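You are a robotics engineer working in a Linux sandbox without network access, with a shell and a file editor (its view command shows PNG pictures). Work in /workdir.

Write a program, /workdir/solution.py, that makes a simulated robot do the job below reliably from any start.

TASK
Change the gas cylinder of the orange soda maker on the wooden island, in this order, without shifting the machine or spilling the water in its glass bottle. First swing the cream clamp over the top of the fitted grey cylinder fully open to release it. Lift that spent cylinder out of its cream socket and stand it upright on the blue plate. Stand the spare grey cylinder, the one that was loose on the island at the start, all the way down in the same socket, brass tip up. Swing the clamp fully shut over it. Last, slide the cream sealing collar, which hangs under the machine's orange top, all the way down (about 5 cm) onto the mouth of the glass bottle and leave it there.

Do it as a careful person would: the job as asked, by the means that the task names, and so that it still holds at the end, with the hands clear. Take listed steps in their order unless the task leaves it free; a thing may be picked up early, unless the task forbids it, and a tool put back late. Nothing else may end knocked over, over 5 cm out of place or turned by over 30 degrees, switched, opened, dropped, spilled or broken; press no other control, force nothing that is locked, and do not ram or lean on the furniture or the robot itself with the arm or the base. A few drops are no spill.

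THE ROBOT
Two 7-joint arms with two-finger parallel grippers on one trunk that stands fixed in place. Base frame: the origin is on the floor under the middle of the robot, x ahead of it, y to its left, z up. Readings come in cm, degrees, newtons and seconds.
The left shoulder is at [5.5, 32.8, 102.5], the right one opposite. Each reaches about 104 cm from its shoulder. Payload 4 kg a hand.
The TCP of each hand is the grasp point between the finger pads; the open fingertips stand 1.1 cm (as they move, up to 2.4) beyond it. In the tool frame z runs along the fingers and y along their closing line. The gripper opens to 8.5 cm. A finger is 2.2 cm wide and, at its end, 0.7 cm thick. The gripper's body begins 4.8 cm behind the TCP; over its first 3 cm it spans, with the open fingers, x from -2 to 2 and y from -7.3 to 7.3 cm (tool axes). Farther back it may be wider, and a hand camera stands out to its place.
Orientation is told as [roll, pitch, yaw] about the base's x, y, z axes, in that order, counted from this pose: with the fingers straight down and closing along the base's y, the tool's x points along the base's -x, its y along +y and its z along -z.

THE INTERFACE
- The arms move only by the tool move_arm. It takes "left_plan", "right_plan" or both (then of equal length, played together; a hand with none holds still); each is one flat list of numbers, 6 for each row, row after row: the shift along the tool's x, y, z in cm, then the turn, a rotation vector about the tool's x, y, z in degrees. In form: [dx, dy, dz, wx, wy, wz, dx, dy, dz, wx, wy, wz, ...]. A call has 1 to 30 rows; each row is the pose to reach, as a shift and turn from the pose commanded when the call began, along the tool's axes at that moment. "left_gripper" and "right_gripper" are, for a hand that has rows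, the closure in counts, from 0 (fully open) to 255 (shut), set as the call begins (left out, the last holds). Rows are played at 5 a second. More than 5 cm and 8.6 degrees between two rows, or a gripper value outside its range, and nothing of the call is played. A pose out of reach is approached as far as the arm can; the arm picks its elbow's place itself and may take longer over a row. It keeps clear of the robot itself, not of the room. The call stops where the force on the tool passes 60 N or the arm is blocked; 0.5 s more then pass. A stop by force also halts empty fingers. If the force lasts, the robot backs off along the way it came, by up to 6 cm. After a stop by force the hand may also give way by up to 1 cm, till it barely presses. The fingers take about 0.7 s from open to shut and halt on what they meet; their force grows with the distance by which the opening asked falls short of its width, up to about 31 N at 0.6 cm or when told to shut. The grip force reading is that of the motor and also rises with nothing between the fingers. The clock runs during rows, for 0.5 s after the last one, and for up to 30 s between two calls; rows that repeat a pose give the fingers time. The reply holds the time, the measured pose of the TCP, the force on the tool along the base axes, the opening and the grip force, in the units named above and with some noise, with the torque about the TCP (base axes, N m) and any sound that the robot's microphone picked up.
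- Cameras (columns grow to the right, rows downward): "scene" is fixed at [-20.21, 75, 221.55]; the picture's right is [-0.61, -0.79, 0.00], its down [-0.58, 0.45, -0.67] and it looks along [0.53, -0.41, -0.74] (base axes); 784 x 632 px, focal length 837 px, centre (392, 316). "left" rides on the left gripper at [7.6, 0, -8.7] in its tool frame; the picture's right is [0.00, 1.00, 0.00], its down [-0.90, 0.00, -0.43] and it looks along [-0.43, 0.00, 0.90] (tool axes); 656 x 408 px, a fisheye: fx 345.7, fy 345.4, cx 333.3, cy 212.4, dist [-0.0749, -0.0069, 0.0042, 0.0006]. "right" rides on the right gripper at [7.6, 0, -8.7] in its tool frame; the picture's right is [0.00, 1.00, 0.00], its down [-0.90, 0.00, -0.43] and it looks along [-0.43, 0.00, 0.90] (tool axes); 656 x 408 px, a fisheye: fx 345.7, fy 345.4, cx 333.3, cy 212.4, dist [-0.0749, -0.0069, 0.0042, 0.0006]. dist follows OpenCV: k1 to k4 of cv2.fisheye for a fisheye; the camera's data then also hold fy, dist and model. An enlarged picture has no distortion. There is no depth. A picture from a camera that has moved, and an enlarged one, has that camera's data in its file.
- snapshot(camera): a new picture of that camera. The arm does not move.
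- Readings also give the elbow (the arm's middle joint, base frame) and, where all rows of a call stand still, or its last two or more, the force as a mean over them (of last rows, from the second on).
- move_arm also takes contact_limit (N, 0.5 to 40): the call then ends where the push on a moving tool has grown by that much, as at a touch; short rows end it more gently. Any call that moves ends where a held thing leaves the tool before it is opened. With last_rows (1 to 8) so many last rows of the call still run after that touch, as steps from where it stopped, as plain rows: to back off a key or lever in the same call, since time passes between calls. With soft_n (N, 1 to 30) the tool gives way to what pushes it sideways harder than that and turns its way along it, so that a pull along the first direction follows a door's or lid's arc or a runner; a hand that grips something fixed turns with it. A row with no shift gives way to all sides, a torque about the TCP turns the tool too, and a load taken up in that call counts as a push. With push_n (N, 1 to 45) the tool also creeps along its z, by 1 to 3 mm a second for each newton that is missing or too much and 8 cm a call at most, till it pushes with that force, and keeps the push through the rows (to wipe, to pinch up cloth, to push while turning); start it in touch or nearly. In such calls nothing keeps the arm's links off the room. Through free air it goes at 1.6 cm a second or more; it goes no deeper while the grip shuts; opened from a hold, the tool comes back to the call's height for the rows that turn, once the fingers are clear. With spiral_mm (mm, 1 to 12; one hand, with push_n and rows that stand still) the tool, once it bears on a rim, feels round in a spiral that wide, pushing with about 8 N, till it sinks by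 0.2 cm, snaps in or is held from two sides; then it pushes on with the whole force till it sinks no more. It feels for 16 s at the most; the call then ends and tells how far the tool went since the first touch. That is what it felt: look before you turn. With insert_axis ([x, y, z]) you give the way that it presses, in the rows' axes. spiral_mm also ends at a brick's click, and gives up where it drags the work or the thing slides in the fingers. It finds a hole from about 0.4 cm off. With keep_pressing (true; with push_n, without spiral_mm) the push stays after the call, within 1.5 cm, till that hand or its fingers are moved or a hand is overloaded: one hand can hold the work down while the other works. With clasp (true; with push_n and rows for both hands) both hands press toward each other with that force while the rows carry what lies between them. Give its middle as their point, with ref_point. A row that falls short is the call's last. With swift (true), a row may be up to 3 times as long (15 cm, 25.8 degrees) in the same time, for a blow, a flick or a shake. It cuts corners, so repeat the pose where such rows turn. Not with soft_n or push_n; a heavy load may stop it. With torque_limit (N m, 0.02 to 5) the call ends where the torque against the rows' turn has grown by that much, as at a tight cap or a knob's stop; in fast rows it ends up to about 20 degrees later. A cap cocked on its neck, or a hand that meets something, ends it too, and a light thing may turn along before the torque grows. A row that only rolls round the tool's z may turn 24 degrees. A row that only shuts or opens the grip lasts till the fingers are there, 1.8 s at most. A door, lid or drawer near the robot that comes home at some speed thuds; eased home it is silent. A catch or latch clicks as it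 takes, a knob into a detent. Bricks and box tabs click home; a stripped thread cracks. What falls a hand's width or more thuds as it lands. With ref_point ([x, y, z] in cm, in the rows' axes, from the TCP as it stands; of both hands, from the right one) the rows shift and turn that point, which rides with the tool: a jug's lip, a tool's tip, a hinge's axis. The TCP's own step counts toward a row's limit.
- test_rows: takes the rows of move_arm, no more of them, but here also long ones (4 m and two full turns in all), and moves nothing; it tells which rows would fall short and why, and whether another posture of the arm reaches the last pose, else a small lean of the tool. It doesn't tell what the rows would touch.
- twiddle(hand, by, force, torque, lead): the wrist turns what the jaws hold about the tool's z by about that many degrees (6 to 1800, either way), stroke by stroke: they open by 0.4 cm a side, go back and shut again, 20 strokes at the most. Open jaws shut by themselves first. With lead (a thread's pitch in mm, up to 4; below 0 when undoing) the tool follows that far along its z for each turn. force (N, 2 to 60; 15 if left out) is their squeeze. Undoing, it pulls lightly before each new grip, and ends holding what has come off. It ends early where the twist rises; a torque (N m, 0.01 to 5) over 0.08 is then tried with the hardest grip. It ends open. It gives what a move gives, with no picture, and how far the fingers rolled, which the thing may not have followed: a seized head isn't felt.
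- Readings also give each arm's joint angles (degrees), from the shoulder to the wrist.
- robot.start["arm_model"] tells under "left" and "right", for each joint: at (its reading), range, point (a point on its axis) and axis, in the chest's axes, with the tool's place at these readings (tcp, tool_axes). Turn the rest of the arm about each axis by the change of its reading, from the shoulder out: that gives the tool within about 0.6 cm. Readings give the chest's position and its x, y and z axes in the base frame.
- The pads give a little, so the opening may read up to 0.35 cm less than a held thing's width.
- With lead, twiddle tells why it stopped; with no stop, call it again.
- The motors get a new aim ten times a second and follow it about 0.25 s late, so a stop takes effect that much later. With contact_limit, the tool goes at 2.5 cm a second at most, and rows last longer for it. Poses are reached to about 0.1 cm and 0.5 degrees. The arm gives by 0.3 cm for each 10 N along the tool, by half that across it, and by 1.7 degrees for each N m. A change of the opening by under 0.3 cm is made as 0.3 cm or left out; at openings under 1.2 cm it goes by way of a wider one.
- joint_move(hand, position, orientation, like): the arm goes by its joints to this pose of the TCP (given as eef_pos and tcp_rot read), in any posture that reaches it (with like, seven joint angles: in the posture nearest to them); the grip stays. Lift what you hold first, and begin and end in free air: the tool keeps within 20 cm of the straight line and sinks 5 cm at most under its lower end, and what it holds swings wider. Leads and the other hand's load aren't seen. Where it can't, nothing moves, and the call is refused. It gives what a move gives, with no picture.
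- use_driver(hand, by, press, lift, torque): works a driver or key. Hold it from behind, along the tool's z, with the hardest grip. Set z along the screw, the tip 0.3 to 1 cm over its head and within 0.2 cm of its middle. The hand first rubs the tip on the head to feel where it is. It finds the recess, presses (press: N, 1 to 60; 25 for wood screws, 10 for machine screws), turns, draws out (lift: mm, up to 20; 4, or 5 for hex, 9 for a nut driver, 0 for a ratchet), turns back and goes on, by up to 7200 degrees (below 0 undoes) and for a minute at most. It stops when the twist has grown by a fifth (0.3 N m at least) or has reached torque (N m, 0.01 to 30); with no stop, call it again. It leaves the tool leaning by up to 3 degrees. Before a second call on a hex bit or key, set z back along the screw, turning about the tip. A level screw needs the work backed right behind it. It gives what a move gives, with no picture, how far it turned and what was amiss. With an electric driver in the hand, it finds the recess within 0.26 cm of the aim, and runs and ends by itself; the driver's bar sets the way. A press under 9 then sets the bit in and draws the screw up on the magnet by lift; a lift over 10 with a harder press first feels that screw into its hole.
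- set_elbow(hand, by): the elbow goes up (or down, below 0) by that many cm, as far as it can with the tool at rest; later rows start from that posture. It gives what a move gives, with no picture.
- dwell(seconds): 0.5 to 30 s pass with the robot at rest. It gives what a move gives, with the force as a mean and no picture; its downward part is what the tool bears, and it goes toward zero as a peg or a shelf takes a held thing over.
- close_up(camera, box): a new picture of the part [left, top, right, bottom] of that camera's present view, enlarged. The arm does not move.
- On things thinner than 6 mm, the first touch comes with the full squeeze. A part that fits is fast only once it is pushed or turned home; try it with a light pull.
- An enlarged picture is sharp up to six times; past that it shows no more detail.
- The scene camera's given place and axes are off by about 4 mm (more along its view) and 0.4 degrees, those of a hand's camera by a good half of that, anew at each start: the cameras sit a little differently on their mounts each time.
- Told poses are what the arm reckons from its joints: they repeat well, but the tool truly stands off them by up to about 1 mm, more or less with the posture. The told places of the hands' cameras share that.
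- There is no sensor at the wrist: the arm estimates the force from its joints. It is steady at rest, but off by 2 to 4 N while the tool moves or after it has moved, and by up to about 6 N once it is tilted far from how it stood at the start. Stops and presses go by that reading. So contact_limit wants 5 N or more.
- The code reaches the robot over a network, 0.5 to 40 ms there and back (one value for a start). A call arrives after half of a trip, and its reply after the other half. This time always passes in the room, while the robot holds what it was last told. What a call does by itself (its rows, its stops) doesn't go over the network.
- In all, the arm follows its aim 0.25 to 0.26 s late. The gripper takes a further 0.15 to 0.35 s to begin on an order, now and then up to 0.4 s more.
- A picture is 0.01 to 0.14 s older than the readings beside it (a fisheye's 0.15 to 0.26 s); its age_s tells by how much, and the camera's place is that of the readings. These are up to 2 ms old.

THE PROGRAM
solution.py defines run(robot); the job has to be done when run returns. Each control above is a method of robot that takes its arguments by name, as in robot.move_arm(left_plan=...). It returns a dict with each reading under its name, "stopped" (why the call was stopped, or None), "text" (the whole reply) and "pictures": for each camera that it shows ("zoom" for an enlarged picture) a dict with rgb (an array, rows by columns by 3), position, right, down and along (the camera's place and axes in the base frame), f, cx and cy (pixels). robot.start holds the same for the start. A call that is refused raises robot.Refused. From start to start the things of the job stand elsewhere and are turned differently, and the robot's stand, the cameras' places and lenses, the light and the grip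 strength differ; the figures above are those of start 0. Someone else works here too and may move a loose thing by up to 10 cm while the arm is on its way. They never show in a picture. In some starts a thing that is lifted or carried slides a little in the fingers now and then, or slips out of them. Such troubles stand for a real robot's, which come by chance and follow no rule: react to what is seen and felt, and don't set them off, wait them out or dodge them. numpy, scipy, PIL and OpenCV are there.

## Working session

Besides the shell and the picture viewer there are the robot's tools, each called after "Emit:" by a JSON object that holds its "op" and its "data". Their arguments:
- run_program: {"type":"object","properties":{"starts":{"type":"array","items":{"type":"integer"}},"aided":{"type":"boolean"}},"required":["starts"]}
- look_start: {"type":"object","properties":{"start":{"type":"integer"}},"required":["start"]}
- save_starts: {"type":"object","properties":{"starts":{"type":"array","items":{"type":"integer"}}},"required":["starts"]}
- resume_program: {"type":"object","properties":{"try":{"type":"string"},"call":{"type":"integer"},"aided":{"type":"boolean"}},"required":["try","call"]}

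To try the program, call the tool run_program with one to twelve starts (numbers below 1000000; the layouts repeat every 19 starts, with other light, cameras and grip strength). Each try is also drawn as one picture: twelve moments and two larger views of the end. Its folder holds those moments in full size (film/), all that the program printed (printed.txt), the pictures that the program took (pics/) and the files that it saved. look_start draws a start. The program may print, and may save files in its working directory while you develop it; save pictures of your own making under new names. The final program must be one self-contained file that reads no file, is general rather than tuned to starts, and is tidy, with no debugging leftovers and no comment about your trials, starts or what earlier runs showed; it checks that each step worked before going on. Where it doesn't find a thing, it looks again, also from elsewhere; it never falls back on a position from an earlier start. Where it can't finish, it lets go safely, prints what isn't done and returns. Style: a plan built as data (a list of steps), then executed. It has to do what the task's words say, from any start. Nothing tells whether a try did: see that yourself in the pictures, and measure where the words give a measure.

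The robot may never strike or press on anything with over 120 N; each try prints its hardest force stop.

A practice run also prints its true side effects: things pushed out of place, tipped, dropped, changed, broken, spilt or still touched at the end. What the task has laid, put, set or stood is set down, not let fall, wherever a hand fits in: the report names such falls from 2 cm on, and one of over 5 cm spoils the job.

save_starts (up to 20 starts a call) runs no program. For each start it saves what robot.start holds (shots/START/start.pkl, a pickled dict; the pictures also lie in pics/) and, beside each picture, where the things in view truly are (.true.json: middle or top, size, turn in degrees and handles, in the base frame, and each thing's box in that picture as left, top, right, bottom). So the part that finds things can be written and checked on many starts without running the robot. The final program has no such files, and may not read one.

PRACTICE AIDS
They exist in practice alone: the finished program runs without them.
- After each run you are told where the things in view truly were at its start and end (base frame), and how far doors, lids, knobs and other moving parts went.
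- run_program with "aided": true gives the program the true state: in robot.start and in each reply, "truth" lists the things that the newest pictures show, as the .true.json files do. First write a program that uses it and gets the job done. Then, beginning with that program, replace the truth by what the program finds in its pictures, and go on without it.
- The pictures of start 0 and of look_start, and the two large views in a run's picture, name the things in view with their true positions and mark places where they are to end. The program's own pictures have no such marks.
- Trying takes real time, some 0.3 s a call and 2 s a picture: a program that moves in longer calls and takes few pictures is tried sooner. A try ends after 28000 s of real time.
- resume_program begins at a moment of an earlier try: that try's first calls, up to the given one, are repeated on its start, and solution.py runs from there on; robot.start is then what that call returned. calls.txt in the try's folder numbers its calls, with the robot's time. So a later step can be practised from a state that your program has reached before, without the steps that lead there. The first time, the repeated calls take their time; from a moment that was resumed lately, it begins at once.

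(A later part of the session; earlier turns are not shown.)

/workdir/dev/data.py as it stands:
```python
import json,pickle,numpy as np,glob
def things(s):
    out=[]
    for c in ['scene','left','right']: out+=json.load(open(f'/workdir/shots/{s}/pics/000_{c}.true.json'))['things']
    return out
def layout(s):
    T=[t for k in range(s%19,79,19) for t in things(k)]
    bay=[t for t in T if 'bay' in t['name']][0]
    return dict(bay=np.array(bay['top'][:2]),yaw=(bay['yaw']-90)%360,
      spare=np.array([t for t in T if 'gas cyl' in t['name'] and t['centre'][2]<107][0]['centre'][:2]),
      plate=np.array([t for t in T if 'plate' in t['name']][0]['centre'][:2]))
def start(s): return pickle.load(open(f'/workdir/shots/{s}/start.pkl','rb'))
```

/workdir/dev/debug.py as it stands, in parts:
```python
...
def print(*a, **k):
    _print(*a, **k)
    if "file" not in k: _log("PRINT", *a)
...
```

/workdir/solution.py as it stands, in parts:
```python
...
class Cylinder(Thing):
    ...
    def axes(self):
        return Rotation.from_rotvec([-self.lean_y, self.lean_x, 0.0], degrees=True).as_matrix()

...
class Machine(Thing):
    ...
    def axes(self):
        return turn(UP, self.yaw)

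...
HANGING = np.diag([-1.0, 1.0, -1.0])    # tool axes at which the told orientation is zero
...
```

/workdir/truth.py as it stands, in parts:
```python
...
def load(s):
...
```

```bash
cd /workdir; cat src/j_steps.py; cat dev/debug.py dev/build.sh dev/ins.py dev/summ.py dev/lg.sh
```

```text
# ---------------------------------------------------------------- the steps

SOCKET_SEARCH = sorted((0.28 * (first * heading(0.0) + second * heading(60.0))
                        for first, second in itertools.product(range(-3, 4), repeat=2)), key=np.linalg.norm)[:31]


def survey(world):
    for hand in world.hands:
        if hand.position[2] < WORKTOP + 35.0:
            hand.move([(hand.position + 20.0 * UP, turn((0, 1, 0), -38.0) @ hand.axes)], 3.0)
    for hand in world.hands:
        world.rest(hand)
    pictures = [world.picture()] + [world.picture(hand) for hand in world.hands]
    world.search("machine", Machine(), pictures)
    world.things["spent"] = world.machine.fitted
    world.align_scene_camera(pictures[0])
    world.search("plate", Plate(), pictures)
    world.search("spare", Cylinder(), pictures)


def reach_for(world, part, stroke, slants, rolls=(0,)):
    """Bring the shut fingers of the better-placed hand up to a part; returns the hand and the stroke's poses."""
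    plans = [(*plan_push(world.space(hand, (part,)), hand.posture, world.machine, stroke, slants, rolls), hand)
             for hand in world.hands]
    merit, axes, posture, hand = max(plans, key=lambda plan: plan[0])
    if not np.isfinite(merit):
        raise Trouble(f"no arm has room to push the {part}")
    world.go_to_work(hand, posture, SHUT)
    for index in (1, 3):
        world.look(hand, "machine")
        path = stick_path(world.machine, stroke, axes)
        hand.advance(path[index], axes)
    return hand, [(position, axes) for position in path[4:-3]]


def measure(world, hand, part, values, doubt):
    """Draw the hand back and see where the clamp or the collar now is."""
    hand.withdraw()
    for viewer in (hand, None, world.other(hand)):
        machine = gauge(world.picture(viewer), world.machine, part, values, doubt, world.others("machine"))
        if machine:
            world.things["machine"] = replace(world.machine, **{part: getattr(machine, part)})
            return
    raise Changed(f"the {part} cannot be seen")


def measure_clamp(world, hand):
    measure(world, hand, "clamp", np.linspace(0.0, CLAMP_OPEN, 5), 8.0)


def open_clamp(world):
    start = world.machine.clamp
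    hand, poses = reach_for(world, "clamp", clamp_stroke(start, max(CLAMP_OPEN - 3.0, start + 8.0)), range(-40, 41, 10))
    hand.move(poses, 0.5, contact_limit=40.0)
    measure_clamp(world, hand)


def make_room(world, goals):
    """Stand the spare cylinder elsewhere if it is in the way of the spent one."""
    hindered = plan_transfer(world, "spent", goals).cost
    if hindered < EASY_WAY:
        return
    way = plan_transfer(world, "spent", goals, ("spare",))
    if way.cost + 2.0 * EXTRA_GRIP < hindered:
        postures = np.vstack([way.chart.postures(way.feet, way.yaws, back) for back in (0.0, STAND_OFF)])
        swept = way.chart.hand.model.spheres(postures, OPEN_GAP)[:, :-1]
        places = way.chart.free_places()
        room = np.array([distances(swept, Cylinder(*place).obstacles()).min() for place in places])
        set_down(world, fetch(world, "spare", places[room > min(4.0, room.max() - 0.5)]))


def remove_spent(world):
    def on_plate():
        plate = world.things["plate"]
        return np.array([plate.x, plate.y, world.machine.z + PLATE_FLOOR])

    if not world.grip and world.in_socket("spent"):
        make_room(world, on_plate()[None])
    fetch(world, "spent", on_plate()[None])
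    keep_watch(world, "plate")
    world.grip.go(on_plate() + 1.2 * UP, 0.5, contact_limit=7.0)
    set_down(world, on_plate())


def insert_spare(world):
    def in_socket():
        known = world.machine.distance(world.socket) < 1.0
        return np.r_[world.socket[:2] if known else world.machine.place[:2], world.machine.z + SOCKET_FLOOR]

    fetch(world, "spare", in_socket()[None])
    grip, rim = world.grip, world.machine.z + SOCKET_RIM
    for offset in SOCKET_SEARCH:
        foot = in_socket() + offset
        grip.settle(np.r_[foot[:2], rim + 0.6], 0.08, contact_limit=7.0)
        if lower(world, foot) or (grip.hold.place[2] < rim - 0.5 and lower(world, foot)):
            return let_go(world)
        grip.lift(rim + 0.6)
        keep_watch(world)
    put_aside(world)


def shut_clamp(world):
    hand, poses = reach_for(world, "clamp", clamp_stroke(world.machine.clamp, 5.0), range(-40, 41, 10))
    clicks = hand.clicks
    if hand.move(poses[:-1], 0.5, contact_limit=30.0):
        hand.press_home(clicks, 2.5)
    hand.rise(1.8)
    measure_clamp(world, hand)


def lower_collar(world):
    stroke = collar_stroke(world.machine.collar, COLLAR_TRAVEL - 0.6)
    hand, poses = reach_for(world, "handle", stroke, range(-10, 91, 10), (0, -45, 45, -90, 90))
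    clicks = hand.clicks
    hand.shift((poses[-2][0] - hand.position) * UP, 0.4)
    hand.press_home(clicks, 3.0)
    hand.rise(1.8)
    measure(world, hand, "collar", np.linspace(0.0, COLLAR_TRAVEL, 4), 0.6)


def clear_hands(world):
    for hand in world.hands:
        world.rest(hand)
    world.look(world.hands[0])


# ---------------------------------------------------------------- the plan

@dataclass(frozen=True)
class Step:
    title: str
    act: Callable       # makes one attempt
    done: Callable      # judges by what was last seen and felt


ATTEMPTS = 10
PLAN = [
    Step("find the soda maker, the plate and the spare cylinder", survey, lambda world: world.surveyed),
    Step("swing the clamp open", open_clamp, lambda world: world.machine.clamp > CLAMP_OPEN - 6.0),
    Step("stand the spent cylinder on the plate", remove_spent, lambda world: not world.grip and world.on_plate("spent")),
    Step("stand the spare cylinder in the socket", insert_spare, lambda world: not world.grip and world.in_socket("spare")),
    Step("swing the clamp shut", shut_clamp, lambda world: world.machine.clamp < 2.0),
    Step("slide the collar down onto the bottle", lower_collar, lambda world: world.machine.collar > COLLAR_TRAVEL - 0.4),
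    Step("take the hands clear", clear_hands, lambda world: all(map(world.resting, world.hands))),
]


def execute(world, step):
    for _ in range(ATTEMPTS):
        if step.done(world):
            return
        try:
            step.act(world)
        except Changed as change:
            print(f"Trying again to {step.title}: {change}.")
    if not step.done(world):
        raise Trouble(f"{ATTEMPTS} attempts failed")


def give_up(world):
    """Set down what is held and take the hands away from the things."""
    for step in (Step("set the cylinder down", put_aside, lambda world: not world.grip), PLAN[-1]):
        try:
            execute(world, step)
        except (Trouble, world.robot.Refused) as trouble:
            print(f"Could not {step.title}: {trouble}.")
            return


def run(robot):
    world = World(robot)
    for index, step in enumerate(PLAN):
        try:
            execute(world, step)
        except (Trouble, robot.Refused) as trouble:
            print(f"Stopping: {trouble}.")
            give_up(world)
            print("Not done: " + "; ".join(step.title for step in PLAN[index:]) + ".")
            return
        print(f"Done: {step.title}.")


# ======== development logging
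import time as _time, traceback as _tb, sys as _sys
np.set_printoptions(precision=2, suppress=True, linewidth=200)
_LIMIT = 900
_LOG = open("log.txt", "w"); _S = {"t": 0.0, "n": 0, "truth": None}
def _log(*a):
    print(f"[{_S['n']:3d} {_S['t']:6.1f}]", *a, file=_LOG, flush=True)
def _r(t):
    return "(" + " ".join(f"{v:.2f}" for v in t.__dict__.values() if isinstance(v, (int, float, np.floating))) + ")"
def _tr():
    out = []
    for t in _S["truth"] or []:
        n = t["name"]
        if "gas cyl" in n and "bay" not in n: out.append(f"cyl{t['centre']}/{t.get('tilt')}")
        elif "clamp" in n: out.append(f"clamp {t.get('now')}")
        elif "head" in n: out.append(f"collar {t.get('now')}")
        elif "bay" in n: out.append(f"bay{t['top']}")
        elif "plate" in n: out.append(f"plate{t['centre']}")
    return " ".join(out)
class _Robot:
    def __init__(s, robot): s._r = robot; s.start = robot.start; s.Refused = robot.Refused
    def __getattr__(s, name):
        def call(**k):
            _S["n"] += 1
            if _S["n"] > _LIMIT: raise RuntimeError("call limit")
            try: d = getattr(s._r, name)(**k)
            except s.Refused as e: _log(name, "REFUSED", e); raise
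            _S["t"] = d.get("time", _S["t"]); _S["truth"] = d.get("truth", _S["truth"])
            if name == "snapshot": _log("  snap", k["camera"], _tr() if k["camera"] != "scene" else ""); return d
            h = k.get("hand") or ("left" if "left_plan" in k else "right" if "right_plan" in k else _S.get("h", "left")); _S["h"] = h
            extra = [l[:150] for l in d["text"].split("\n") if not l.startswith(("left_", "right_", "chest", "time", "left joints", "right joints"))]
            lim = {a: b for a, b in k.items() if a.endswith(("gripper", "limit", "by"))}
            _log(name, h[0], len(k.get(h + "_plan", [])) // 6 or "", lim or "", d[h + "_eef_pos"], d[h + "_tcp_rot"], "F", d[h + "_ft_force"], "gap", d[h + "_finger_gap"], "q", np.round(d[h + "_joint angles"]).astype(int), extra or "")
            return d
        return call
def _wrap(owner, name, show):
    old = owner[name] if isinstance(owner, dict) else getattr(owner, name)
    def new(*a, **k):
        t = _time.process_time(); res = old(*a, **k); _log("   ", name, show(res, *a, **k), f"{_time.process_time() - t:.1f}s"); return res
    if isinstance(owner, dict): owner[name] = new
    else: setattr(owner, name, new)
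def _f(f): return f"{_r(f.thing)} {f.hits}/{f.misses} d{f.distance:.0f}" if f else "None"
_wrap(World, "find", lambda res, w, name, *a: f"{name} {_f(res)}")
_wrap(globals(), "seek", lambda res, p, thing, *a: f"{type(thing).__name__} {_f(res)}")
_wrap(globals(), "gauge", lambda res, *a: _r(res) if res else None)
_wrap(globals(), "plan_push", lambda res, sp, *a: f"{sp.model.shoulder[1]:.0f} merit {res[0]:.2f} z {res[1][:, 2]} q {res[2].round()}")
_wrap(globals(), "plan_transfer", lambda w, *a: f"{a[1]} {w.chart.hand.side} sw {w.chart.swivel} cost {w.cost:.0f} {w.feet[0]} {w.yaws[0]:.0f} > {w.feet[-1]} {w.yaws[-1]:.0f} room {w.chart.room(w.feet, w.yaws).min():.1f} tq {w.chart.hand.model.shoulder_torque(w.chart.postures(w.feet, w.yaws), 12).max():.1f} final {w.final}" if w.chart else "None")
_wrap(Space, "route", lambda res, *a: len(res))
_wrap(Grip, "check", lambda res, g: f"hold {_r(g.hold)} last {_S.get('see')} foot {g.hold.place} unloaded {g.unloaded}")
_wrap(World, "align_scene_camera", lambda res, w, p: w.scene_correction)
_see = Grip.see
def _see2(g, p):
    res = _see(g, p); _S["see"] = f"{_r(res.thing)} {res.hits}/{res.misses} ref {_r(g.seen)}"; return res
Grip.see = _see2
_print = print
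def print(*a, **k):
    _print(*a, **k)
    if "file" not in k: _log("PRINT", *a)
_run = run
def run(robot):
    try: _run(_Robot(robot))
    except Exception: _log(_tb.format_exc()); _print(_tb.format_exc()[-600:])
    _print("calls", _S["n"], "t", _S["t"])
cd /workdir/src; cat [a-z]_*.py > /workdir/solution.py
[ "$1" = d ] && cat ../dev/debug.py >> /workdir/solution.py
cd /workdir; python3 -m pyflakes solution.py 2>/dev/null; python3 -c "import ast;ast.parse(open('/workdir/solution.py').read())"; wc -l solution.py
"""insertion account: python3 ins.py 019 [start]"""
import sys,re,glob,numpy as np
from data import layout
np.set_printoptions(precision=2,suppress=True)
def v(s): return np.array([float(x) for x in re.split(r'[ ,]+',s.strip())])
for d in sorted(glob.glob(f'/workdir/runs/{sys.argv[1]}_start{sys.argv[2] if len(sys.argv)>2 else "*"}'),key=lambda d:int(d.split('start')[1])):
    s=int(d.split('start')[1]);L=open(d+'/log.txt').read().split('\n');stage=0;bay=layout(s)['bay'];o=[];probe=False;tr=None
    for l in L:
        if 'PRINT Done' in l: stage+=1
        if stage!=3: continue
        if "'contact_limit': 6.0" in l: probe=True;hand=v(re.search(r'\} \[(.*?)\]',l)[1])
        if 'snap' in l and 'cyl[' in l:
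            c=[v(x) for x in re.findall(r'cyl\[(.*?)\]',l)];tr=min(c,key=lambda p:np.linalg.norm(p[:2]-bay))
        if 'check hold' in l and probe:
            probe=False;f=v(re.search(r'foot \[(.*?)\]',l)[1])
            if np.linalg.norm(f[:2]-bay)<2: o.append(f"{l[1:4]} true{(tr[:2]-bay).round(1)} est-true{f[:2]-tr[:2]} z{tr[2]-15:.1f}/{f[2]:.1f}")
    print(s,len(o),'; '.join(o[:int(sys.argv[3]) if len(sys.argv)>3 else 2]),'... last',o[-1] if o else '')
"""short account of runs: python3 summ.py 019"""
import sys,re,glob,numpy as np
for d in sorted(glob.glob(f'/workdir/runs/{sys.argv[1]}_start*'),key=lambda d:int(d.split('start')[1])):
    s=int(d.split('start')[1]);L=open(d+'/log.txt').read().split('\n');o=[];probes=0;F=0;stage=0
    for l in L:
        if 'PRINT Done' in l: stage+=1
        elif 'PRINT' in l: o.append(l[1:4]+' '+l.split('PRINT ')[1].split(': ',1)[-1][:45])
        elif 'REFUSED' in l: o.append(l[1:4]+' REFUSED')
        elif 'Error' in l: o.append(l[:80])
        if stage==3 and "'contact_limit': 6.0" in l: probes+=1
        m=re.search(r' F \[(.*?)\]',l)
        if m: F=max(F,np.linalg.norm([float(v) for v in m[1].split(',')]))
    g=[l.split('gauge ')[1].strip('()').split()[4:6] for l in L if ' gauge (' in l]
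    p=[re.search(r'(spent|spare) (\w)\w+ sw (\S+)\.0 cost (\d+).* tq (\S+) final (\w)',l).groups() for l in L if 'plan_transfer sp' in l and re.search(r' [01]\.\ds$',l)]
    print(s,f'L{s%19} done {stage} end',L[-2][:12],'lowers',probes,f'F {F:.0f}','gauge',' '.join(a+'/'+b.strip(')') for a,b in g),'|',' '.join(f"{a[:3]}:{b}{c}:{e}{'' if f=='T' else '*'}" for a,b,c,_,e,f in p),'|','; '.join(o))
# usage: lg.sh rundir from to [all]
awk -v a=$2 -v b=$3 '{n=substr($0,2,index($0," ")>4?index($0," ")-2:3)+0} n>=a&&n<=b' /workdir/runs/$1/log.txt | grep -v "snap scene" | { [ -z "$4" ] && grep -v -E "dwell|find |snap |seek Cylinder None" || cat; } | cut -c1-${W:-250}
```

```bash
cd /workdir; ls dev runs | head -120; cd dev; python3 ins.py 019 126 70 | tr ';' '\n' | head -70
```

```text
dev:
base.py
build.sh
cam.py
col.py
collect.py
data.py
debug.py
det.py
ed.py
fw.py
ins.py
kin.py
lg.sh
log.txt
mont.py
phys.py
pl.py
prof.py
slip.py
summ.py
t.py
t1.py
t2.py
t3.py
t4.py
t5.py
t6.py
t7.py
torque.py
tune.py
vt.py

runs:
002_start0
003_start0
004_start0
005_start0
006_start10
007_start0
008_start0
008_start19
008_start38
008_start57
008_start76
008_start95
012_start100
012_start101
012_start102
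012_start103
013_start0
014_start0
014_start2
014_start5
015_start19
016_start38
017_start11
017_start17
017_start2
017_start9
018_start9
019_start114
019_start115
019_start117
019_start118
019_start119
019_start120
019_start121
019_start122
019_start124
019_start126
019_start2
019_start9
126 59 205 true[-0.1  0.2] est-true[ 0.08 -0.15] z96.0/96.0
 213 true[-0.2  0.4] est-true[ 0.05 -0.15] z96.0/96.0
 221 true[ 0.1 -0.1] est-true[ 0.07 -0.1 ] z96.0/96.0
 229 true[-0.3  0.1] est-true[-0.03 -0.11] z96.0/96.0
 237 true[-0.2  0. ] est-true[ 0.1  -0.18] z96.0/96.0
 245 true[0.1 0.3] est-true[-0.01 -0.09] z96.0/96.0
 253 true[0.2 0.2] est-true[-0.02 -0.16] z96.0/96.0
 261 true[-0.5  0.4] est-true[ 0.02 -0.17] z96.0/96.0
 269 true[-0.4 -0.1] est-true[ 0.02 -0.14] z96.0/96.0
 277 true[-0.1  0.6] est-true[ 0.01 -0.12] z96.0/96.0
 286 true[-0.1 -0.3] est-true[ 0.05 -0.18] z96.0/96.0
 294 true[0.4 0.4] est-true[ 0.08 -0.11] z96.0/96.0
 302 true[ 0.4 -0.1] est-true[ 0.06 -0.07] z96.0/96.0
 313 true[-0.3  0.6] est-true[ 0.08 -0.11] z96.0/96.0
 321 true[ 0.2 -0.3] est-true[ 0.01 -0.11] z96.0/96.0
 329 true[-0.6  0.1] est-true[-0.03 -0.17] z96.0/96.0
 338 true[-0.3 -0.3] est-true[ 0.06 -0.18] z96.0/96.0
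 346 true[0.2 0.7] est-true[ 0.05 -0.16] z96.0/96.0
 355 true[0.5 0.1] est-true[ 0.01 -0.1 ] z96.0/96.0
 365 true[-0.7  0.6] est-true[ 0.06 -0.08] z96.0/96.0
 373 true[ 0.5 -0.3] est-true[ 0.09 -0.16] z96.0/96.0
 382 true[-0.8  0.4] est-true[ 0.03 -0.01] z96.0/96.0
 390 true[-0.7 -0.1] est-true[ 0.03 -0.21] z96.0/96.0
 407 true[0.  0.2] est-true[ 0.04 -0.1 ] z96.0/96.0
 415 true[-0.2  0.4] est-true[ 0.   -0.14] z96.0/96.0
 423 true[ 0.1 -0.1] est-true[-0.02 -0.15] z96.0/96.0
 432 true[-0.3  0.2] est-true[ 0.07 -0.17] z96.0/96.0
 440 true[-0.2 -0.1] est-true[ 0.07 -0.17] z96.0/96.0
 449 true[0.1 0.4] est-true[ 0.05 -0.09] z96.0/96.0
 457 true[0.3 0.2] est-true[-0.03 -0.14] z96.0/96.0
 465 true[-0.4  0.4] est-true[-0.01 -0.17] z96.0/96.0
 473 true[-0.5  0. ] est-true[ 0.04 -0.18] z96.0/96.0
 481 true[0.  0.7] est-true[ 0.02 -0.13] z96.0/96.0
 489 true[ 0.  -0.4] est-true[-0.02 -0.09] z96.0/96.0
 498 true[0.4 0.4] est-true[-0.03 -0.13] z96.0/96.0
 506 true[ 0.4 -0.1] est-true[ 0.03 -0.08] z96.0/96.0
 514 true[-0.3  0.6] est-true[-0.01 -0.15] z96.0/96.0
 522 true[ 0.2 -0.4] est-true[ 0.01 -0.09] z96.0/96.0
 530 true[-0.6  0.2] est-true[ 0.03 -0.18] z96.0/96.0
 538 true[-0.3 -0.4] est-true[-0.02 -0.11] z96.0/96.0
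 546 true[0.3 0.7] est-true[-0.04 -0.15] z96.0/96.0
 554 true[0.5 0.1] est-true[ 0.02 -0.09] z96.0/96.0
 562 true[-0.6  0.6] est-true[ 0.06 -0.14] z96.0/96.0
 570 true[ 0.5 -0.3] est-true[ 0.05 -0.13] z96.0/96.0
 578 true[-0.7  0.3] est-true[ 0.02 -0.06] z96.0/96.0
 587 true[-0.8 -0.1] est-true[ 0.12 -0.15] z96.0/96.0
 595 true[-0.1  0.9] est-true[-0.03 -0.18] z96.0/96.0
 603 true[-0.6 -0.4] est-true[ 0.04 -0.05] z96.0/96.0
 611 true[0.2 0.8] est-true[ 0.01 -0.01] z96.0/96.0
 619 true[-0.1 -0.6] est-true[-0.02 -0.13] z96.0/96.0
 627 true[0.5 0.6] est-true[ 0.06 -0.12] z96.0/96.0
 636 true[ 0.1 -0.5] est-true[ 0.02 -0.11] z96.0/96.0
 645 true[0.6 0.3] est-true[ 0.07 -0.11] z96.0/96.0
 654 true[ 0.7 -0.1] est-true[-0.06 -0.12] z96.0/96.0
 721 true[0.  0.2] est-true[-0.05 -0.16] z96.0/96.0
 729 true[-0.2  0.5] est-true[ 0.02 -0.18] z96.0/96.0
 740 true[0.1 0. ] est-true[-0.07 -0.25] z96.0/95.9
 748 true[-0.3  0.2] est-true[ 0.05 -0.12] z96.0/96.0
 756 true[-0.1  0. ] est-true[ 0.02 -0.22] z92.8/92.8 ... last 756 true[-0.1  0. ] est-true[ 0.02 -0.22] z92.8/92.8
```

```bash
cd /workdir; grep -n "contact_limit': 6.0" runs/019_start124/log.txt | head -3 | cut -c1-250; grep -n "contact_limit': 6.0" runs/019_start126/log.txt | head -3 | cut -c1-250; head -5 runs/019_start124/calls.txt; python3 - <<'E'
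import json,glob
f=glob.glob('/workdir/shots/10/pics/*scene*.true.json')[0]
print(json.dumps(json.load(open(f)),indent=0)[:2500].replace('\n',' '))
E
```

```text
223:[124  160.1] move_arm r 11 {'contact_limit': 6.0} [34.56, 33.12, 110.49] [120.9, 90.0, 0.9] F [-1.6, -2.1, -5.1] gap 5.92 q [ 38  48 -51 110 -16 -67  43] ["stopped in row 11 (right hand): the force on the tool changed by as much as was asked; the
343:[190  235.0] move_arm r 23 {'contact_limit': 6.0} [75.29, 15.19, 114.98] [-119.9, 89.7, 126.0] F [-0.8, -3.8, -5.1] gap 5.95 q [ -4  62 -57  66 100 -23 -48] ["stopped in row 7 (right hand): the force on the tool changed by as much as was asked; t
356:[198  241.0] move_arm r 23 {'contact_limit': 6.0} [75.22, 15.41, 114.98] [-160.5, 89.8, 85.5] F [-0.2, -3.5, -6.0] gap 5.95 q [ -4  62 -57  66 100 -23 -47] ["stopped in row 6 (right hand): the force on the tool changed by as much as was asked; th
245:[125  150.2] move_arm l 11 {'contact_limit': 6.0} [42.81, 51.35, 110.54] [43.7, 89.7, -58.3] F [2.1, -2.7, -9.2] gap 5.89 q [  48   32   37  129 -102  -75   26] ["stopped in row 9 (left hand): the force on the tool changed by as much as was asked
392:[203  238.2] move_arm r 23 {'contact_limit': 6.0} [67.46, 12.88, 115.02] [142.1, 90.0, 52.1] F [0.6, -2.3, -11.4] gap 5.95 q [ -6  65 -54  56 129 -53 -75] ["stopped in row 6 (right hand): the force on the tool changed by as much as was asked; the
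405:[211  244.3] move_arm r 23 {'contact_limit': 6.0} [67.31, 13.07, 115.03] [98.9, 89.9, 9.1] F [0.6, -2.3, -11.4] gap 5.95 q [ -5  64 -54  57 129 -53 -74] ["stopped in row 7 (right hand): the force on the tool changed by as much as was asked; the c
1 2.1 s move_arm
2 4.2 s move_arm
3 5.8 s joint_move
4 7.3 s joint_move
5 8.8 s joint_move
{ "time_s": 0.0, "things": [ { "name": "soda maker cylinder clamp", "centre": [ 75.5, 15.2, 123.7 ], "handles": [ [ 75.5, 11.9, 123.8 ] ], "moves": "turns", "axis": [ -1.0, 0.0, 0.0 ], "pivot": [ 75.5, 19.3, 124.5 ], "now": -0.0, "shut_open": [ 0.0, 100.0 ], "box": [ 286, 401, 371, 465 ] }, { "name": "soda gas cylinder", "centre": [ 75.5, 15.5, 107.8 ], "size": [ 6.0, 6.0, 30.0 ], "yaw": 0.0, "tilt": 0, "foot_top_z": [ 92.8, 122.8 ], "box": [ 308, 449, 366, 565 ] }, { "name": "side plate", "centre": [ 34.9, 33.2, 92.1 ], "size": [ 21.0, 21.0, 2.1 ], "yaw": 118.0, "tilt": 0, "foot_top_z": [ 91.0, 93.1 ], "box": [ 492, 318, 625, 427 ] }, { "name": "soda gas cylinder", "centre": [ 74.1, -10.0, 106.0 ], "size": [ 6.0, 6.0, 30.0 ], "yaw": 67.0, "tilt": 0, "foot_top_z": [ 91.0, 121.0 ], "box": [ 128, 349, 213, 493 ] }, { "name": "soda maker cylinder bay", "top": [ 75.5, 15.5, 92.8 ], "size": [ 6.5, 6.5 ], "yaw": -180.0 }, { "name": "soda maker sealing head", "centre": [ 75.5, 28.7, 117.4 ], "handles": [ [ 75.5, 34.2, 117.3 ] ], "moves": "slides", "axis": [ 0.0, 0.0, -1.0 ], "now": 0.06, "shut_open": [ 0.0, 5.3 ], "box": [ 466, 512, 515, 545 ] }, { "name": "soda maker", "centre": [ 75.5, 22.5, 107.7 ], "size": [ 14.0, 23.5, 33.5 ], "yaw": -180.0, "tilt": 0, "foot_top_z": [ 91.0, 124.5 ], "box": [ 290, 399, 497, 632 ] }, { "name": "soda maker gas button", "centre": [ 75.5, 26.7, 124.8 ], "handles": [ [ 75.5, 26.7, 125.1 ] ], "moves": "slides",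 "axis": [ 0.0, 0.0, -1.0 ], "now": -0.0, "shut_open": [ 0.0, 0.3 ], "box": [ 411, 451, 451, 488 ] }, { "name": "soda carafe", "centre": [ 75.5, 27.7, 101.9 ], "size": [ 8.8, 8.5, 18.2 ], "yaw": -135.0, "tilt": 0, "foot_top_z": [ 92.8, 111.0 ], "box": [ 394, 534, 468, 620 ] } ] }
```

```bash
cd /workdir; W=330 sh dev/lg.sh 019_start126 196 212 all; sed -n 198,206p runs/019_start126/calls.txt
```

```text
[196  231.3]   snap right clamp 100.0 cyl[42.7, 51.5, 106.5]/0 plate[42.2, 52.0, 92.1] cyl[67.7, 7.0, 111.9]/0 collar 0.05
[196  231.3]     check hold (19.05 -0.00 -0.02 0.00) last (19.34 -0.00 0.20 0.20) 94/17 ref (19.36 -0.00 0.23 0.20) foot [67.7   6.87 96.87] unloaded -1.4 0.0s
[197  231.3]     find machine (67.54 12.44 90.95 90.01 100.59 0.00) 233/38 d159 0.1s
[197  231.3]     find spent (42.92 51.38 91.15 0.00 0.00) 58/16 d61 0.0s
[197  231.3]     find plate (43.20 50.85 91.00) 33/1 d62 0.0s
[198  234.4] move_arm r 8 {'contact_limit': 7.0} [67.48, 12.85, 115.85] [34.2, 90.0, -55.6] F [-0.2, -4.1, -13.6] gap 5.95 q [ -6  64 -54  56 130 -53 -76] 
[199  235.4] dwell r   [67.47, 12.83, 115.84] [32.7, 90.0, -57.1] F [-0.3, -3.8, -13.6] gap 5.95 q [ -6  64 -54  56 130 -53 -76] 
[200  235.4]   snap right clamp 100.0 cyl[42.7, 51.5, 106.5]/0 plate[42.2, 52.0, 92.1] cyl[67.4, 12.9, 111.8]/0 collar 0.05
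[200  235.4]     check hold (19.05 -0.00 -0.02 0.00) last (19.32 -0.00 0.22 0.16) 100/11 ref (19.36 -0.00 0.23 0.20) foot [67.47 12.81 96.79] unloaded -1.4 0.0s
[201  235.4]     find machine (67.57 12.82 90.51 89.63 100.59 0.00) 122/33 d19 0.1s
[201  235.4]     find spent (43.10 51.06 91.16 0.00 0.00) 41/2 d56 0.0s
[201  235.4]     find plate (43.24 50.92 91.00) 31/1 d56 0.0s
[202  236.5] move_arm r 2 {'contact_limit': 7.0} [67.49, 12.84, 115.49] [29.1, 90.0, -60.7] F [-0.7, -3.8, -15.0] gap 5.95 q [ -6  64 -54  56 130 -53 -76] 
[203  238.2] move_arm r 23 {'contact_limit': 6.0} [67.46, 12.88, 115.02] [142.1, 90.0, 52.1] F [0.6, -2.3, -11.4] gap 5.95 q [ -6  65 -54  56 129 -53 -75] ["stopped in row 6 (right hand): the force on the tool changed by as much as was asked; the commanded pose now lies on the row's line, as far along as t"]
[204  239.2] dwell r   [67.48, 12.87, 115.02] [-157.1, 90.0, 113.1] F [0.7, -2.1, -11.5] gap 5.95 q [ -6  65 -54  56 129 -53 -75] 
[205  239.2]   snap right clamp 100.0 cyl[42.7, 51.5, 106.5]/0 plate[42.2, 52.0, 92.1] cyl[67.4, 13.0, 111.0]/0 collar 0.05
[205  239.2]     check hold (19.05 -0.00 -0.02 0.00) last (19.31 -0.00 0.19 0.19) 104/9 ref (19.36 -0.00 0.23 0.20) foot [67.48 12.85 95.97] unloaded -1.4 0.0s
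[206  240.3] move_arm r 3  [67.48, 12.85, 115.32] [36.8, 90.0, -53.0] F [0.7, -1.5, -13.7] gap 5.95 q [ -5  64 -54  56 129 -53 -76] 
[207  241.3] dwell r   [67.48, 12.85, 115.31] [32.1, 90.0, -57.7] F [0.8, -1.6, -13.7] gap 5.95 q [ -5  64 -54  56 129 -53 -76] 
[208  241.3]   snap right clamp 100.0 cyl[42.7, 51.5, 106.5]/0 plate[42.2, 52.0, 92.1] cyl[67.5, 13.0, 111.3]/0 collar 0.05
[208  241.3]     check hold (19.05 -0.00 -0.02 0.00) last (19.29 -0.00 0.25 0.19) 102/10 ref (19.36 -0.00 0.23 0.20) foot [67.48 12.83 96.26] unloaded -1.4 0.0s
[209  241.3]     find machine (67.53 12.85 90.52 89.35 100.59 0.00) 144/31 d19 0.1s
[209  241.3]     find spent (43.05 51.17 91.18 0.00 0.00) 42/1 d56 0.0s
[209  241.3]     find plate (43.20 51.02 91.00) 32/1 d56 0.0s
[210  242.5] move_arm r 2 {'contact_limit': 7.0} [67.32, 13.08, 115.42] [25.4, 90.0, -64.4] F [1.7, -3.6, -13.8] gap 5.95 q [ -5  64 -54  56 129 -53 -76] 
[211  244.3] move_arm r 23 {'contact_limit': 6.0} [67.31, 13.07, 115.03] [98.9, 89.9, 9.1] F [0.6, -2.3, -11.4] gap 5.95 q [ -5  64 -54  57 129 -53 -74] ["stopped in row 7 (right hand): the force on the tool changed by as much as was asked; the commanded pose now lies on the row's line, as far along as t"]
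[212  245.3] dwell r   [67.32, 13.06, 115.03] [104.8, 89.9, 15.0] F [0.6, -2.2, -12.4] gap 5.95 q [ -5  64 -54  57 129 -53 -74] 
198 234.4 s move_arm
199 235.4 s dwell
200 235.4 s snapshot
201 235.4 s snapshot
202 236.5 s move_arm
203 238.2 s move_arm
204 239.2 s dwell
205 239.2 s snapshot
206 240.3 s move_arm
```

```bash
cd /workdir; cat > dev/x_base.py <<'E'
import numpy as np, itertools
from scipy.spatial.transform import Rotation
np.set_printoptions(precision=2, suppress=True, linewidth=200)
UP=np.array([0,0,1.]); HANGING=np.diag([-1.,1,-1])
LOG=open('log.txt','w')
def log(*a): print(*a,file=LOG,flush=True)
def rv(a,b): return Rotation.from_matrix(a.T@b).as_rotvec(degrees=True)
def R(v): return Rotation.from_rotvec(v,degrees=True).as_matrix()
class H:
    def __init__(s,robot,side,height):
        s.r,s.side=robot,side; s.read(robot.dwell(seconds=0.5)); s.local=s.axes.T@(-height*UP); s.level=s.axes.copy()
    def read(s,d):
        s.d=d;s.p=np.array(d[s.side+'_eef_pos']);s.axes=Rotation.from_euler('xyz',d[s.side+'_tcp_rot'],degrees=True).as_matrix()@HANGING
        s.F=np.array(d[s.side+'_ft_force']);s.T=np.array(d[s.side+'_torque']);s.stopped=d['stopped']
        s.extra=[l[:260] for l in d['text'].split('\n') if not l.startswith(('left_','right_','chest','time','left j','right j'))]
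    @property
    def foot(s): return s.p+s.axes@s.local
    def move(s,poses,step=0.4,**k):
        rows,(p,a)=[],(s.p,s.axes)
        for f,na in poses:
            np_=f-na@s.local;t=rv(a,na);n=int(max(np.linalg.norm(np_-p),np.linalg.norm(t)/2)/step)+1
            rows+=[(p+i/n*(np_-p),a@R(i/n*t)) for i in range(1,n+1)];p,a=np_,na
        assert len(rows)<=30,len(rows)
        plan=[float(x) for p,a in rows for x in (*(p-s.p)@s.axes,*rv(s.axes,a))]
        s.read(s.r.move_arm(**{s.side+'_plan':plan},**k));return not s.stopped
    def truth(s):
        d=s.r.snapshot(camera=s.side);c=[t for t in d['truth'] if t['name']=='soda gas cylinder'];c=min(c,key=lambda t:np.linalg.norm(np.array(t['centre'][:2])-s.p[:2]))
        m=[(t['centre'],t['yaw']) for t in d['truth'] if t['name']=='soda maker']
        return f"cyl {c['centre']} tilt {c['tilt']} {m}"
    def show(s,tag,truth=False): log(f'  {tag:8s} foot',s.foot,'rot',s.level@rv(s.level,s.axes),'F',s.F,'T',s.T,s.truth() if truth else '',s.extra or '')
E
cat dev/x_base.py - > solution.py <<'E'
def run(robot):
    h=H(robot,'right',19.05);c=np.array([67.5,12.62,96.6])
    for off in [(0.3,0,0),(0,0.3,0),(-0.3,0,0),(0,-0.3,0)]:
        log('off',off)
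        for _ in range(2): h.move([(c+off,h.level)]*2)
        h.show('hover',True)
        h.move([(c+off-1.5*UP,h.level)],0.2,contact_limit=6.0);h.show('touch')
        h.read(robot.move_arm(right_plan=[0]*12,push_n=10,spiral_mm=6,insert_axis=list(map(float,h.axes.T@-UP))));h.show('spiral',True)
        f=h.foot.copy();f[2]=96.8
        h.move([(f,h.axes)]*2);h.move([(f,h.level)]*2)
E
```

```text
(no output)
```

Emit:
{"op": "resume_program", "data": {"try": "019_start126", "call": 202, "aided": true}}

```text
start 126: the program ran to its end; ended at 333 s after 33 calls; force stops 0; side effects: gas cylinder is still touched; picture: runs/020_start126/film.png
truly, at the start (base frame, cm): soda maker cylinder clamp middle [67.5, 12.5, 123.7], turned to -0.0 degrees (shut 0.0, open 100.0); soda gas cylinder middle [67.5, 12.8, 107.8], turned 0.0 degrees; side plate middle [42.2, 52.0, 92.1], turned 14.0 degrees; soda gas cylinder middle [74.1, -6.4, 106.0], turned 37.0 degrees; soda maker cylinder bay top [67.5, 12.8, 92.8], turned -180.0 degrees; soda maker sealing head middle [67.5, 26.0, 117.4], slid to 0.06 (shut 0.0, open 5.3); soda maker middle [67.5, 19.8, 107.7], turned -180.0 degrees; soda carafe middle [67.5, 25.0, 101.9], turned -135.0 degrees; soda maker gas button middle [67.5, 24.0, 124.8], slid to -0.0 (shut 0.0, open 0.3)
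truly, at the end (base frame, cm): soda maker cylinder clamp middle [67.5, 16.6, 128.7], turned to 100.0 degrees (shut 0.0, open 100.0); soda gas cylinder middle [42.7, 51.5, 106.5], turned 22.0 degrees; side plate middle [42.2, 52.0, 92.1], turned 14.0 degrees; soda gas cylinder middle [67.3, 12.9, 111.8], turned 56.0 degrees; soda maker sealing head middle [67.5, 26.0, 117.4], slid to 0.04 (shut 0.0, open 5.3); soda maker middle [67.5, 19.8, 107.7], turned 180.0 degrees; soda maker gas button middle [67.5, 24.0, 124.8], slid to -0.0 (shut 0.0, open 0.3); soda carafe middle [67.5, 25.0, 101.9], turned -135.0 degrees
truly, parts that move: soda maker cylinder clamp turns from 0 (shut) to 100 (open) degrees: -0 at the start, -0 to 100 on the way, 100 at the end; soda maker sealing head slides from 0 (shut) to 53 (open) mm: 0.6 at the start, 0.4 to 0.6 on the way, 0.4 at the end; soda maker gas button slides from 0 (shut) to 3 (open) mm: -0 at the start, -0 to -0 on the way, -0 at the end
```

```bash
cd /workdir; cat runs/020_start126/log.txt
```

```text
off (0.3, 0, 0)
  hover    foot [67.79 12.61 96.55] rot [-0.  0.  0.] F [  0.3  -4.  -15.5] T [ 0.48 -0.4   0.09] cyl [67.8, 12.7, 111.6] tilt 0 [([67.5, 19.8, 107.7], -180.0)] 
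  touch    foot [67.82 12.61 95.95] rot [0. 0. 0.] F [ 0.  -3.7 -9.1] T [ 0.18 -0.3   0.03]  ["stopped in row 7 (right hand): the force on the tool changed by as much as was asked; the commanded pose now lies on the row's line, as far along as the tool got"]
  spiral   foot [67.53 13.08 96.01] rot [-0.31  1.36  0.6 ] F [-4.8 -3.5 -5.7] T [0.01 0.48 0.11] cyl [67.9, 13.2, 111.0] tilt 2 [([67.5, 19.8, 107.7], -180.0)] ['the right tool went since the first touch: [0.18, 0.58, 0.04]']
off (0, 0.3, 0)
  hover    foot [67.53 12.93 96.57] rot [ 0.06 -0.08 -0.1 ] F [  0.8  -2.7 -13.5] T [ 0.14 -0.35  0.25] cyl [67.5, 12.9, 111.6] tilt 2 [([67.5, 19.8, 107.7], -180.0)] 
  touch    foot [67.55 12.99 95.95] rot [ 0.11 -0.28  0.  ] F [ 2.5 -3.2 -9.9] T [ 0.56 -0.52  0.39]  ["stopped in row 8 (right hand): the force on the tool changed by as much as was asked; the commanded pose now lies on the row's line, as far along as the tool got"]
  spiral   foot [67.41 13.41 95.9 ] rot [-0.13  1.29  2.5 ] F [-3.8 -2.2 -4.9] T [ 0.09  0.28 -0.02] cyl [67.8, 13.4, 110.9] tilt 3 [([67.5, 19.8, 107.7], 180.0)] ['the right tool went since the first touch: [0.4, 0.51, -0.04]']
off (-0.3, 0, 0)
  hover    foot [67.16 12.51 96.57] rot [-0.2   0.02  0.1 ] F [  1.1  -4.  -13.6] T [ 0.24 -0.33  0.18] cyl [67.2, 12.6, 111.5] tilt 2 [([67.5, 19.8, 107.7], 180.0)] 
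  touch    foot [67.17 12.55 96.04] rot [-0.1   0.03  0.1 ] F [ 1.  -2.9 -9.4] T [ 0.53 -0.16 -0.02]  ["stopped in row 7 (right hand): the force on the tool changed by as much as was asked; the commanded pose now lies on the row's line, as far along as the tool got"]
  spiral   foot [66.65 12.79 96.11] rot [-0.67  0.21  1.2 ] F [ 0.1 -5.4 -5.2] T [-0.17 -0.03  0.24] cyl [66.7, 13.0, 111.1] tilt 2 [([67.5, 19.8, 107.7], 180.0)] ['the right tool went since the first touch: [-0.42, 0.41, 0.07]']
off (0, -0.3, 0)
  hover    foot [67.39 12.3  96.57] rot [-0.02  0.2  -0.1 ] F [ -0.1  -3.1 -14.8] T [ 0.7  -0.44 -0.19] cyl [67.4, 12.3, 111.5] tilt 2 [([67.5, 19.8, 107.7], 180.0)] 
  touch    foot [67.51 12.29 96.05] rot [-0.   0.  -0.1] F [ -0.5  -4.  -10.7] T [ 0.33 -0.35  0.  ]  ["stopped in row 7 (right hand): the force on the tool changed by as much as was asked; the commanded pose now lies on the row's line, as far along as the tool got"]
  spiral   foot [67.36 12.86 96.01] rot [-0.08  0.59  2.7 ] F [-2.6 -1.4 -5.3] T [ 0.39  0.14 -0.05] cyl [67.5, 12.9, 111.0] tilt 2 [([67.5, 19.8, 107.7], 180.0)] ['the right tool went since the first touch: [0.08, 0.59, -0.03]']
```

```bash
cd /workdir; cat dev/x_base.py - > solution.py <<'E'
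def run(robot):
    h=H(robot,'right',19.05);c=np.array([67.5,12.62,96.0])
    for d,off in [((1,0,0),(0,0,0)),((1,0,0),(0.3,0,0)),((1,0,0),(-0.3,0,0)),((1,0,0),(0,0.35,0)),((1,0,0),(0,-0.35,0)),((0,-1,0),(0,0,0)),((0,-1,0),(0.35,0,0)),((0,-1,0),(-0.35,0,0)),((0,-1,0),(0,0.3,0)),((0,-1,0),(0,-0.3,0))]:
        log('d',d,'off',off);d=np.array(d,float);T=lambda a:R(a*np.cross(UP,d))@h.level
        p=c+off
        h.move([(p-0.8*d+1.2*UP,T(8))]*2);h.move([(p-0.8*d+1.0*UP,T(8))]*2)
        h.show('hover',True)
        h.move([(p-0.8*d-0.5*UP,T(8))],0.15,contact_limit=5.0);h.show('touch')
        z=(h.foot[2]-96)*UP
        h.move([(p+0.3*d+z,T(8))]*2,0.15);h.show('slid',True)
        h.move([(p+0.3*d+z-0.4*UP,T(0))]*2,0.4);h.show('upright',True)
        h.move([(p-3.0*UP,T(0))],0.2,contact_limit=6.0);h.show('down',True)
        f=h.foot.copy();f[2]=96.8
        h.move([(f,h.axes)]*2);h.move([(f,h.level)]*2)
E
```

```text
(no output)
```

Emit:
{"op": "resume_program", "data": {"try": "019_start126", "call": 202, "aided": true}}

```text
start 126: the program ran to its end; ended at 413 s after 121 calls; force stops 0; side effects: gas cylinder is still touched; picture: runs/021_start126/film.png
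truly, at the start (base frame, cm): soda maker cylinder clamp middle [67.5, 12.5, 123.7], turned to -0.0 degrees (shut 0.0, open 100.0); soda gas cylinder middle [67.5, 12.8, 107.8], turned 0.0 degrees; side plate middle [42.2, 52.0, 92.1], turned 14.0 degrees; soda gas cylinder middle [74.1, -6.4, 106.0], turned 37.0 degrees; soda maker cylinder bay top [67.5, 12.8, 92.8], turned -180.0 degrees; soda maker sealing head middle [67.5, 26.0, 117.4], slid to 0.06 (shut 0.0, open 5.3); soda maker middle [67.5, 19.8, 107.7], turned -180.0 degrees; soda carafe middle [67.5, 25.0, 101.9], turned -135.0 degrees; soda maker gas button middle [67.5, 24.0, 124.8], slid to -0.0 (shut 0.0, open 0.3)
truly, at the end (base frame, cm): soda maker cylinder clamp middle [67.5, 16.6, 128.7], turned to 100.0 degrees (shut 0.0, open 100.0); soda gas cylinder middle [42.7, 51.5, 106.5], turned 22.0 degrees; side plate middle [42.2, 52.0, 92.1], turned 14.0 degrees; soda gas cylinder middle [67.4, 12.4, 111.7], turned 51.0 degrees; soda maker sealing head middle [67.5, 26.0, 117.4], slid to 0.04 (shut 0.0, open 5.3); soda maker middle [67.5, 19.8, 107.7], turned -180.0 degrees; soda maker gas button middle [67.5, 24.0, 124.8], slid to -0.0 (shut 0.0, open 0.3); soda carafe middle [67.5, 25.0, 101.9], turned -135.0 degrees
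truly, parts that move: soda maker cylinder clamp turns from 0 (shut) to 100 (open) degrees: -0 at the start, -0 to 100 on the way, 100 at the end; soda maker sealing head slides from 0 (shut) to 53 (open) mm: 0.6 at the start, 0.4 to 0.6 on the way, 0.4 at the end; soda maker gas button slides from 0 (shut) to 3 (open) mm: -0 at the start, -0 to -0 on the way, -0 at the end
```

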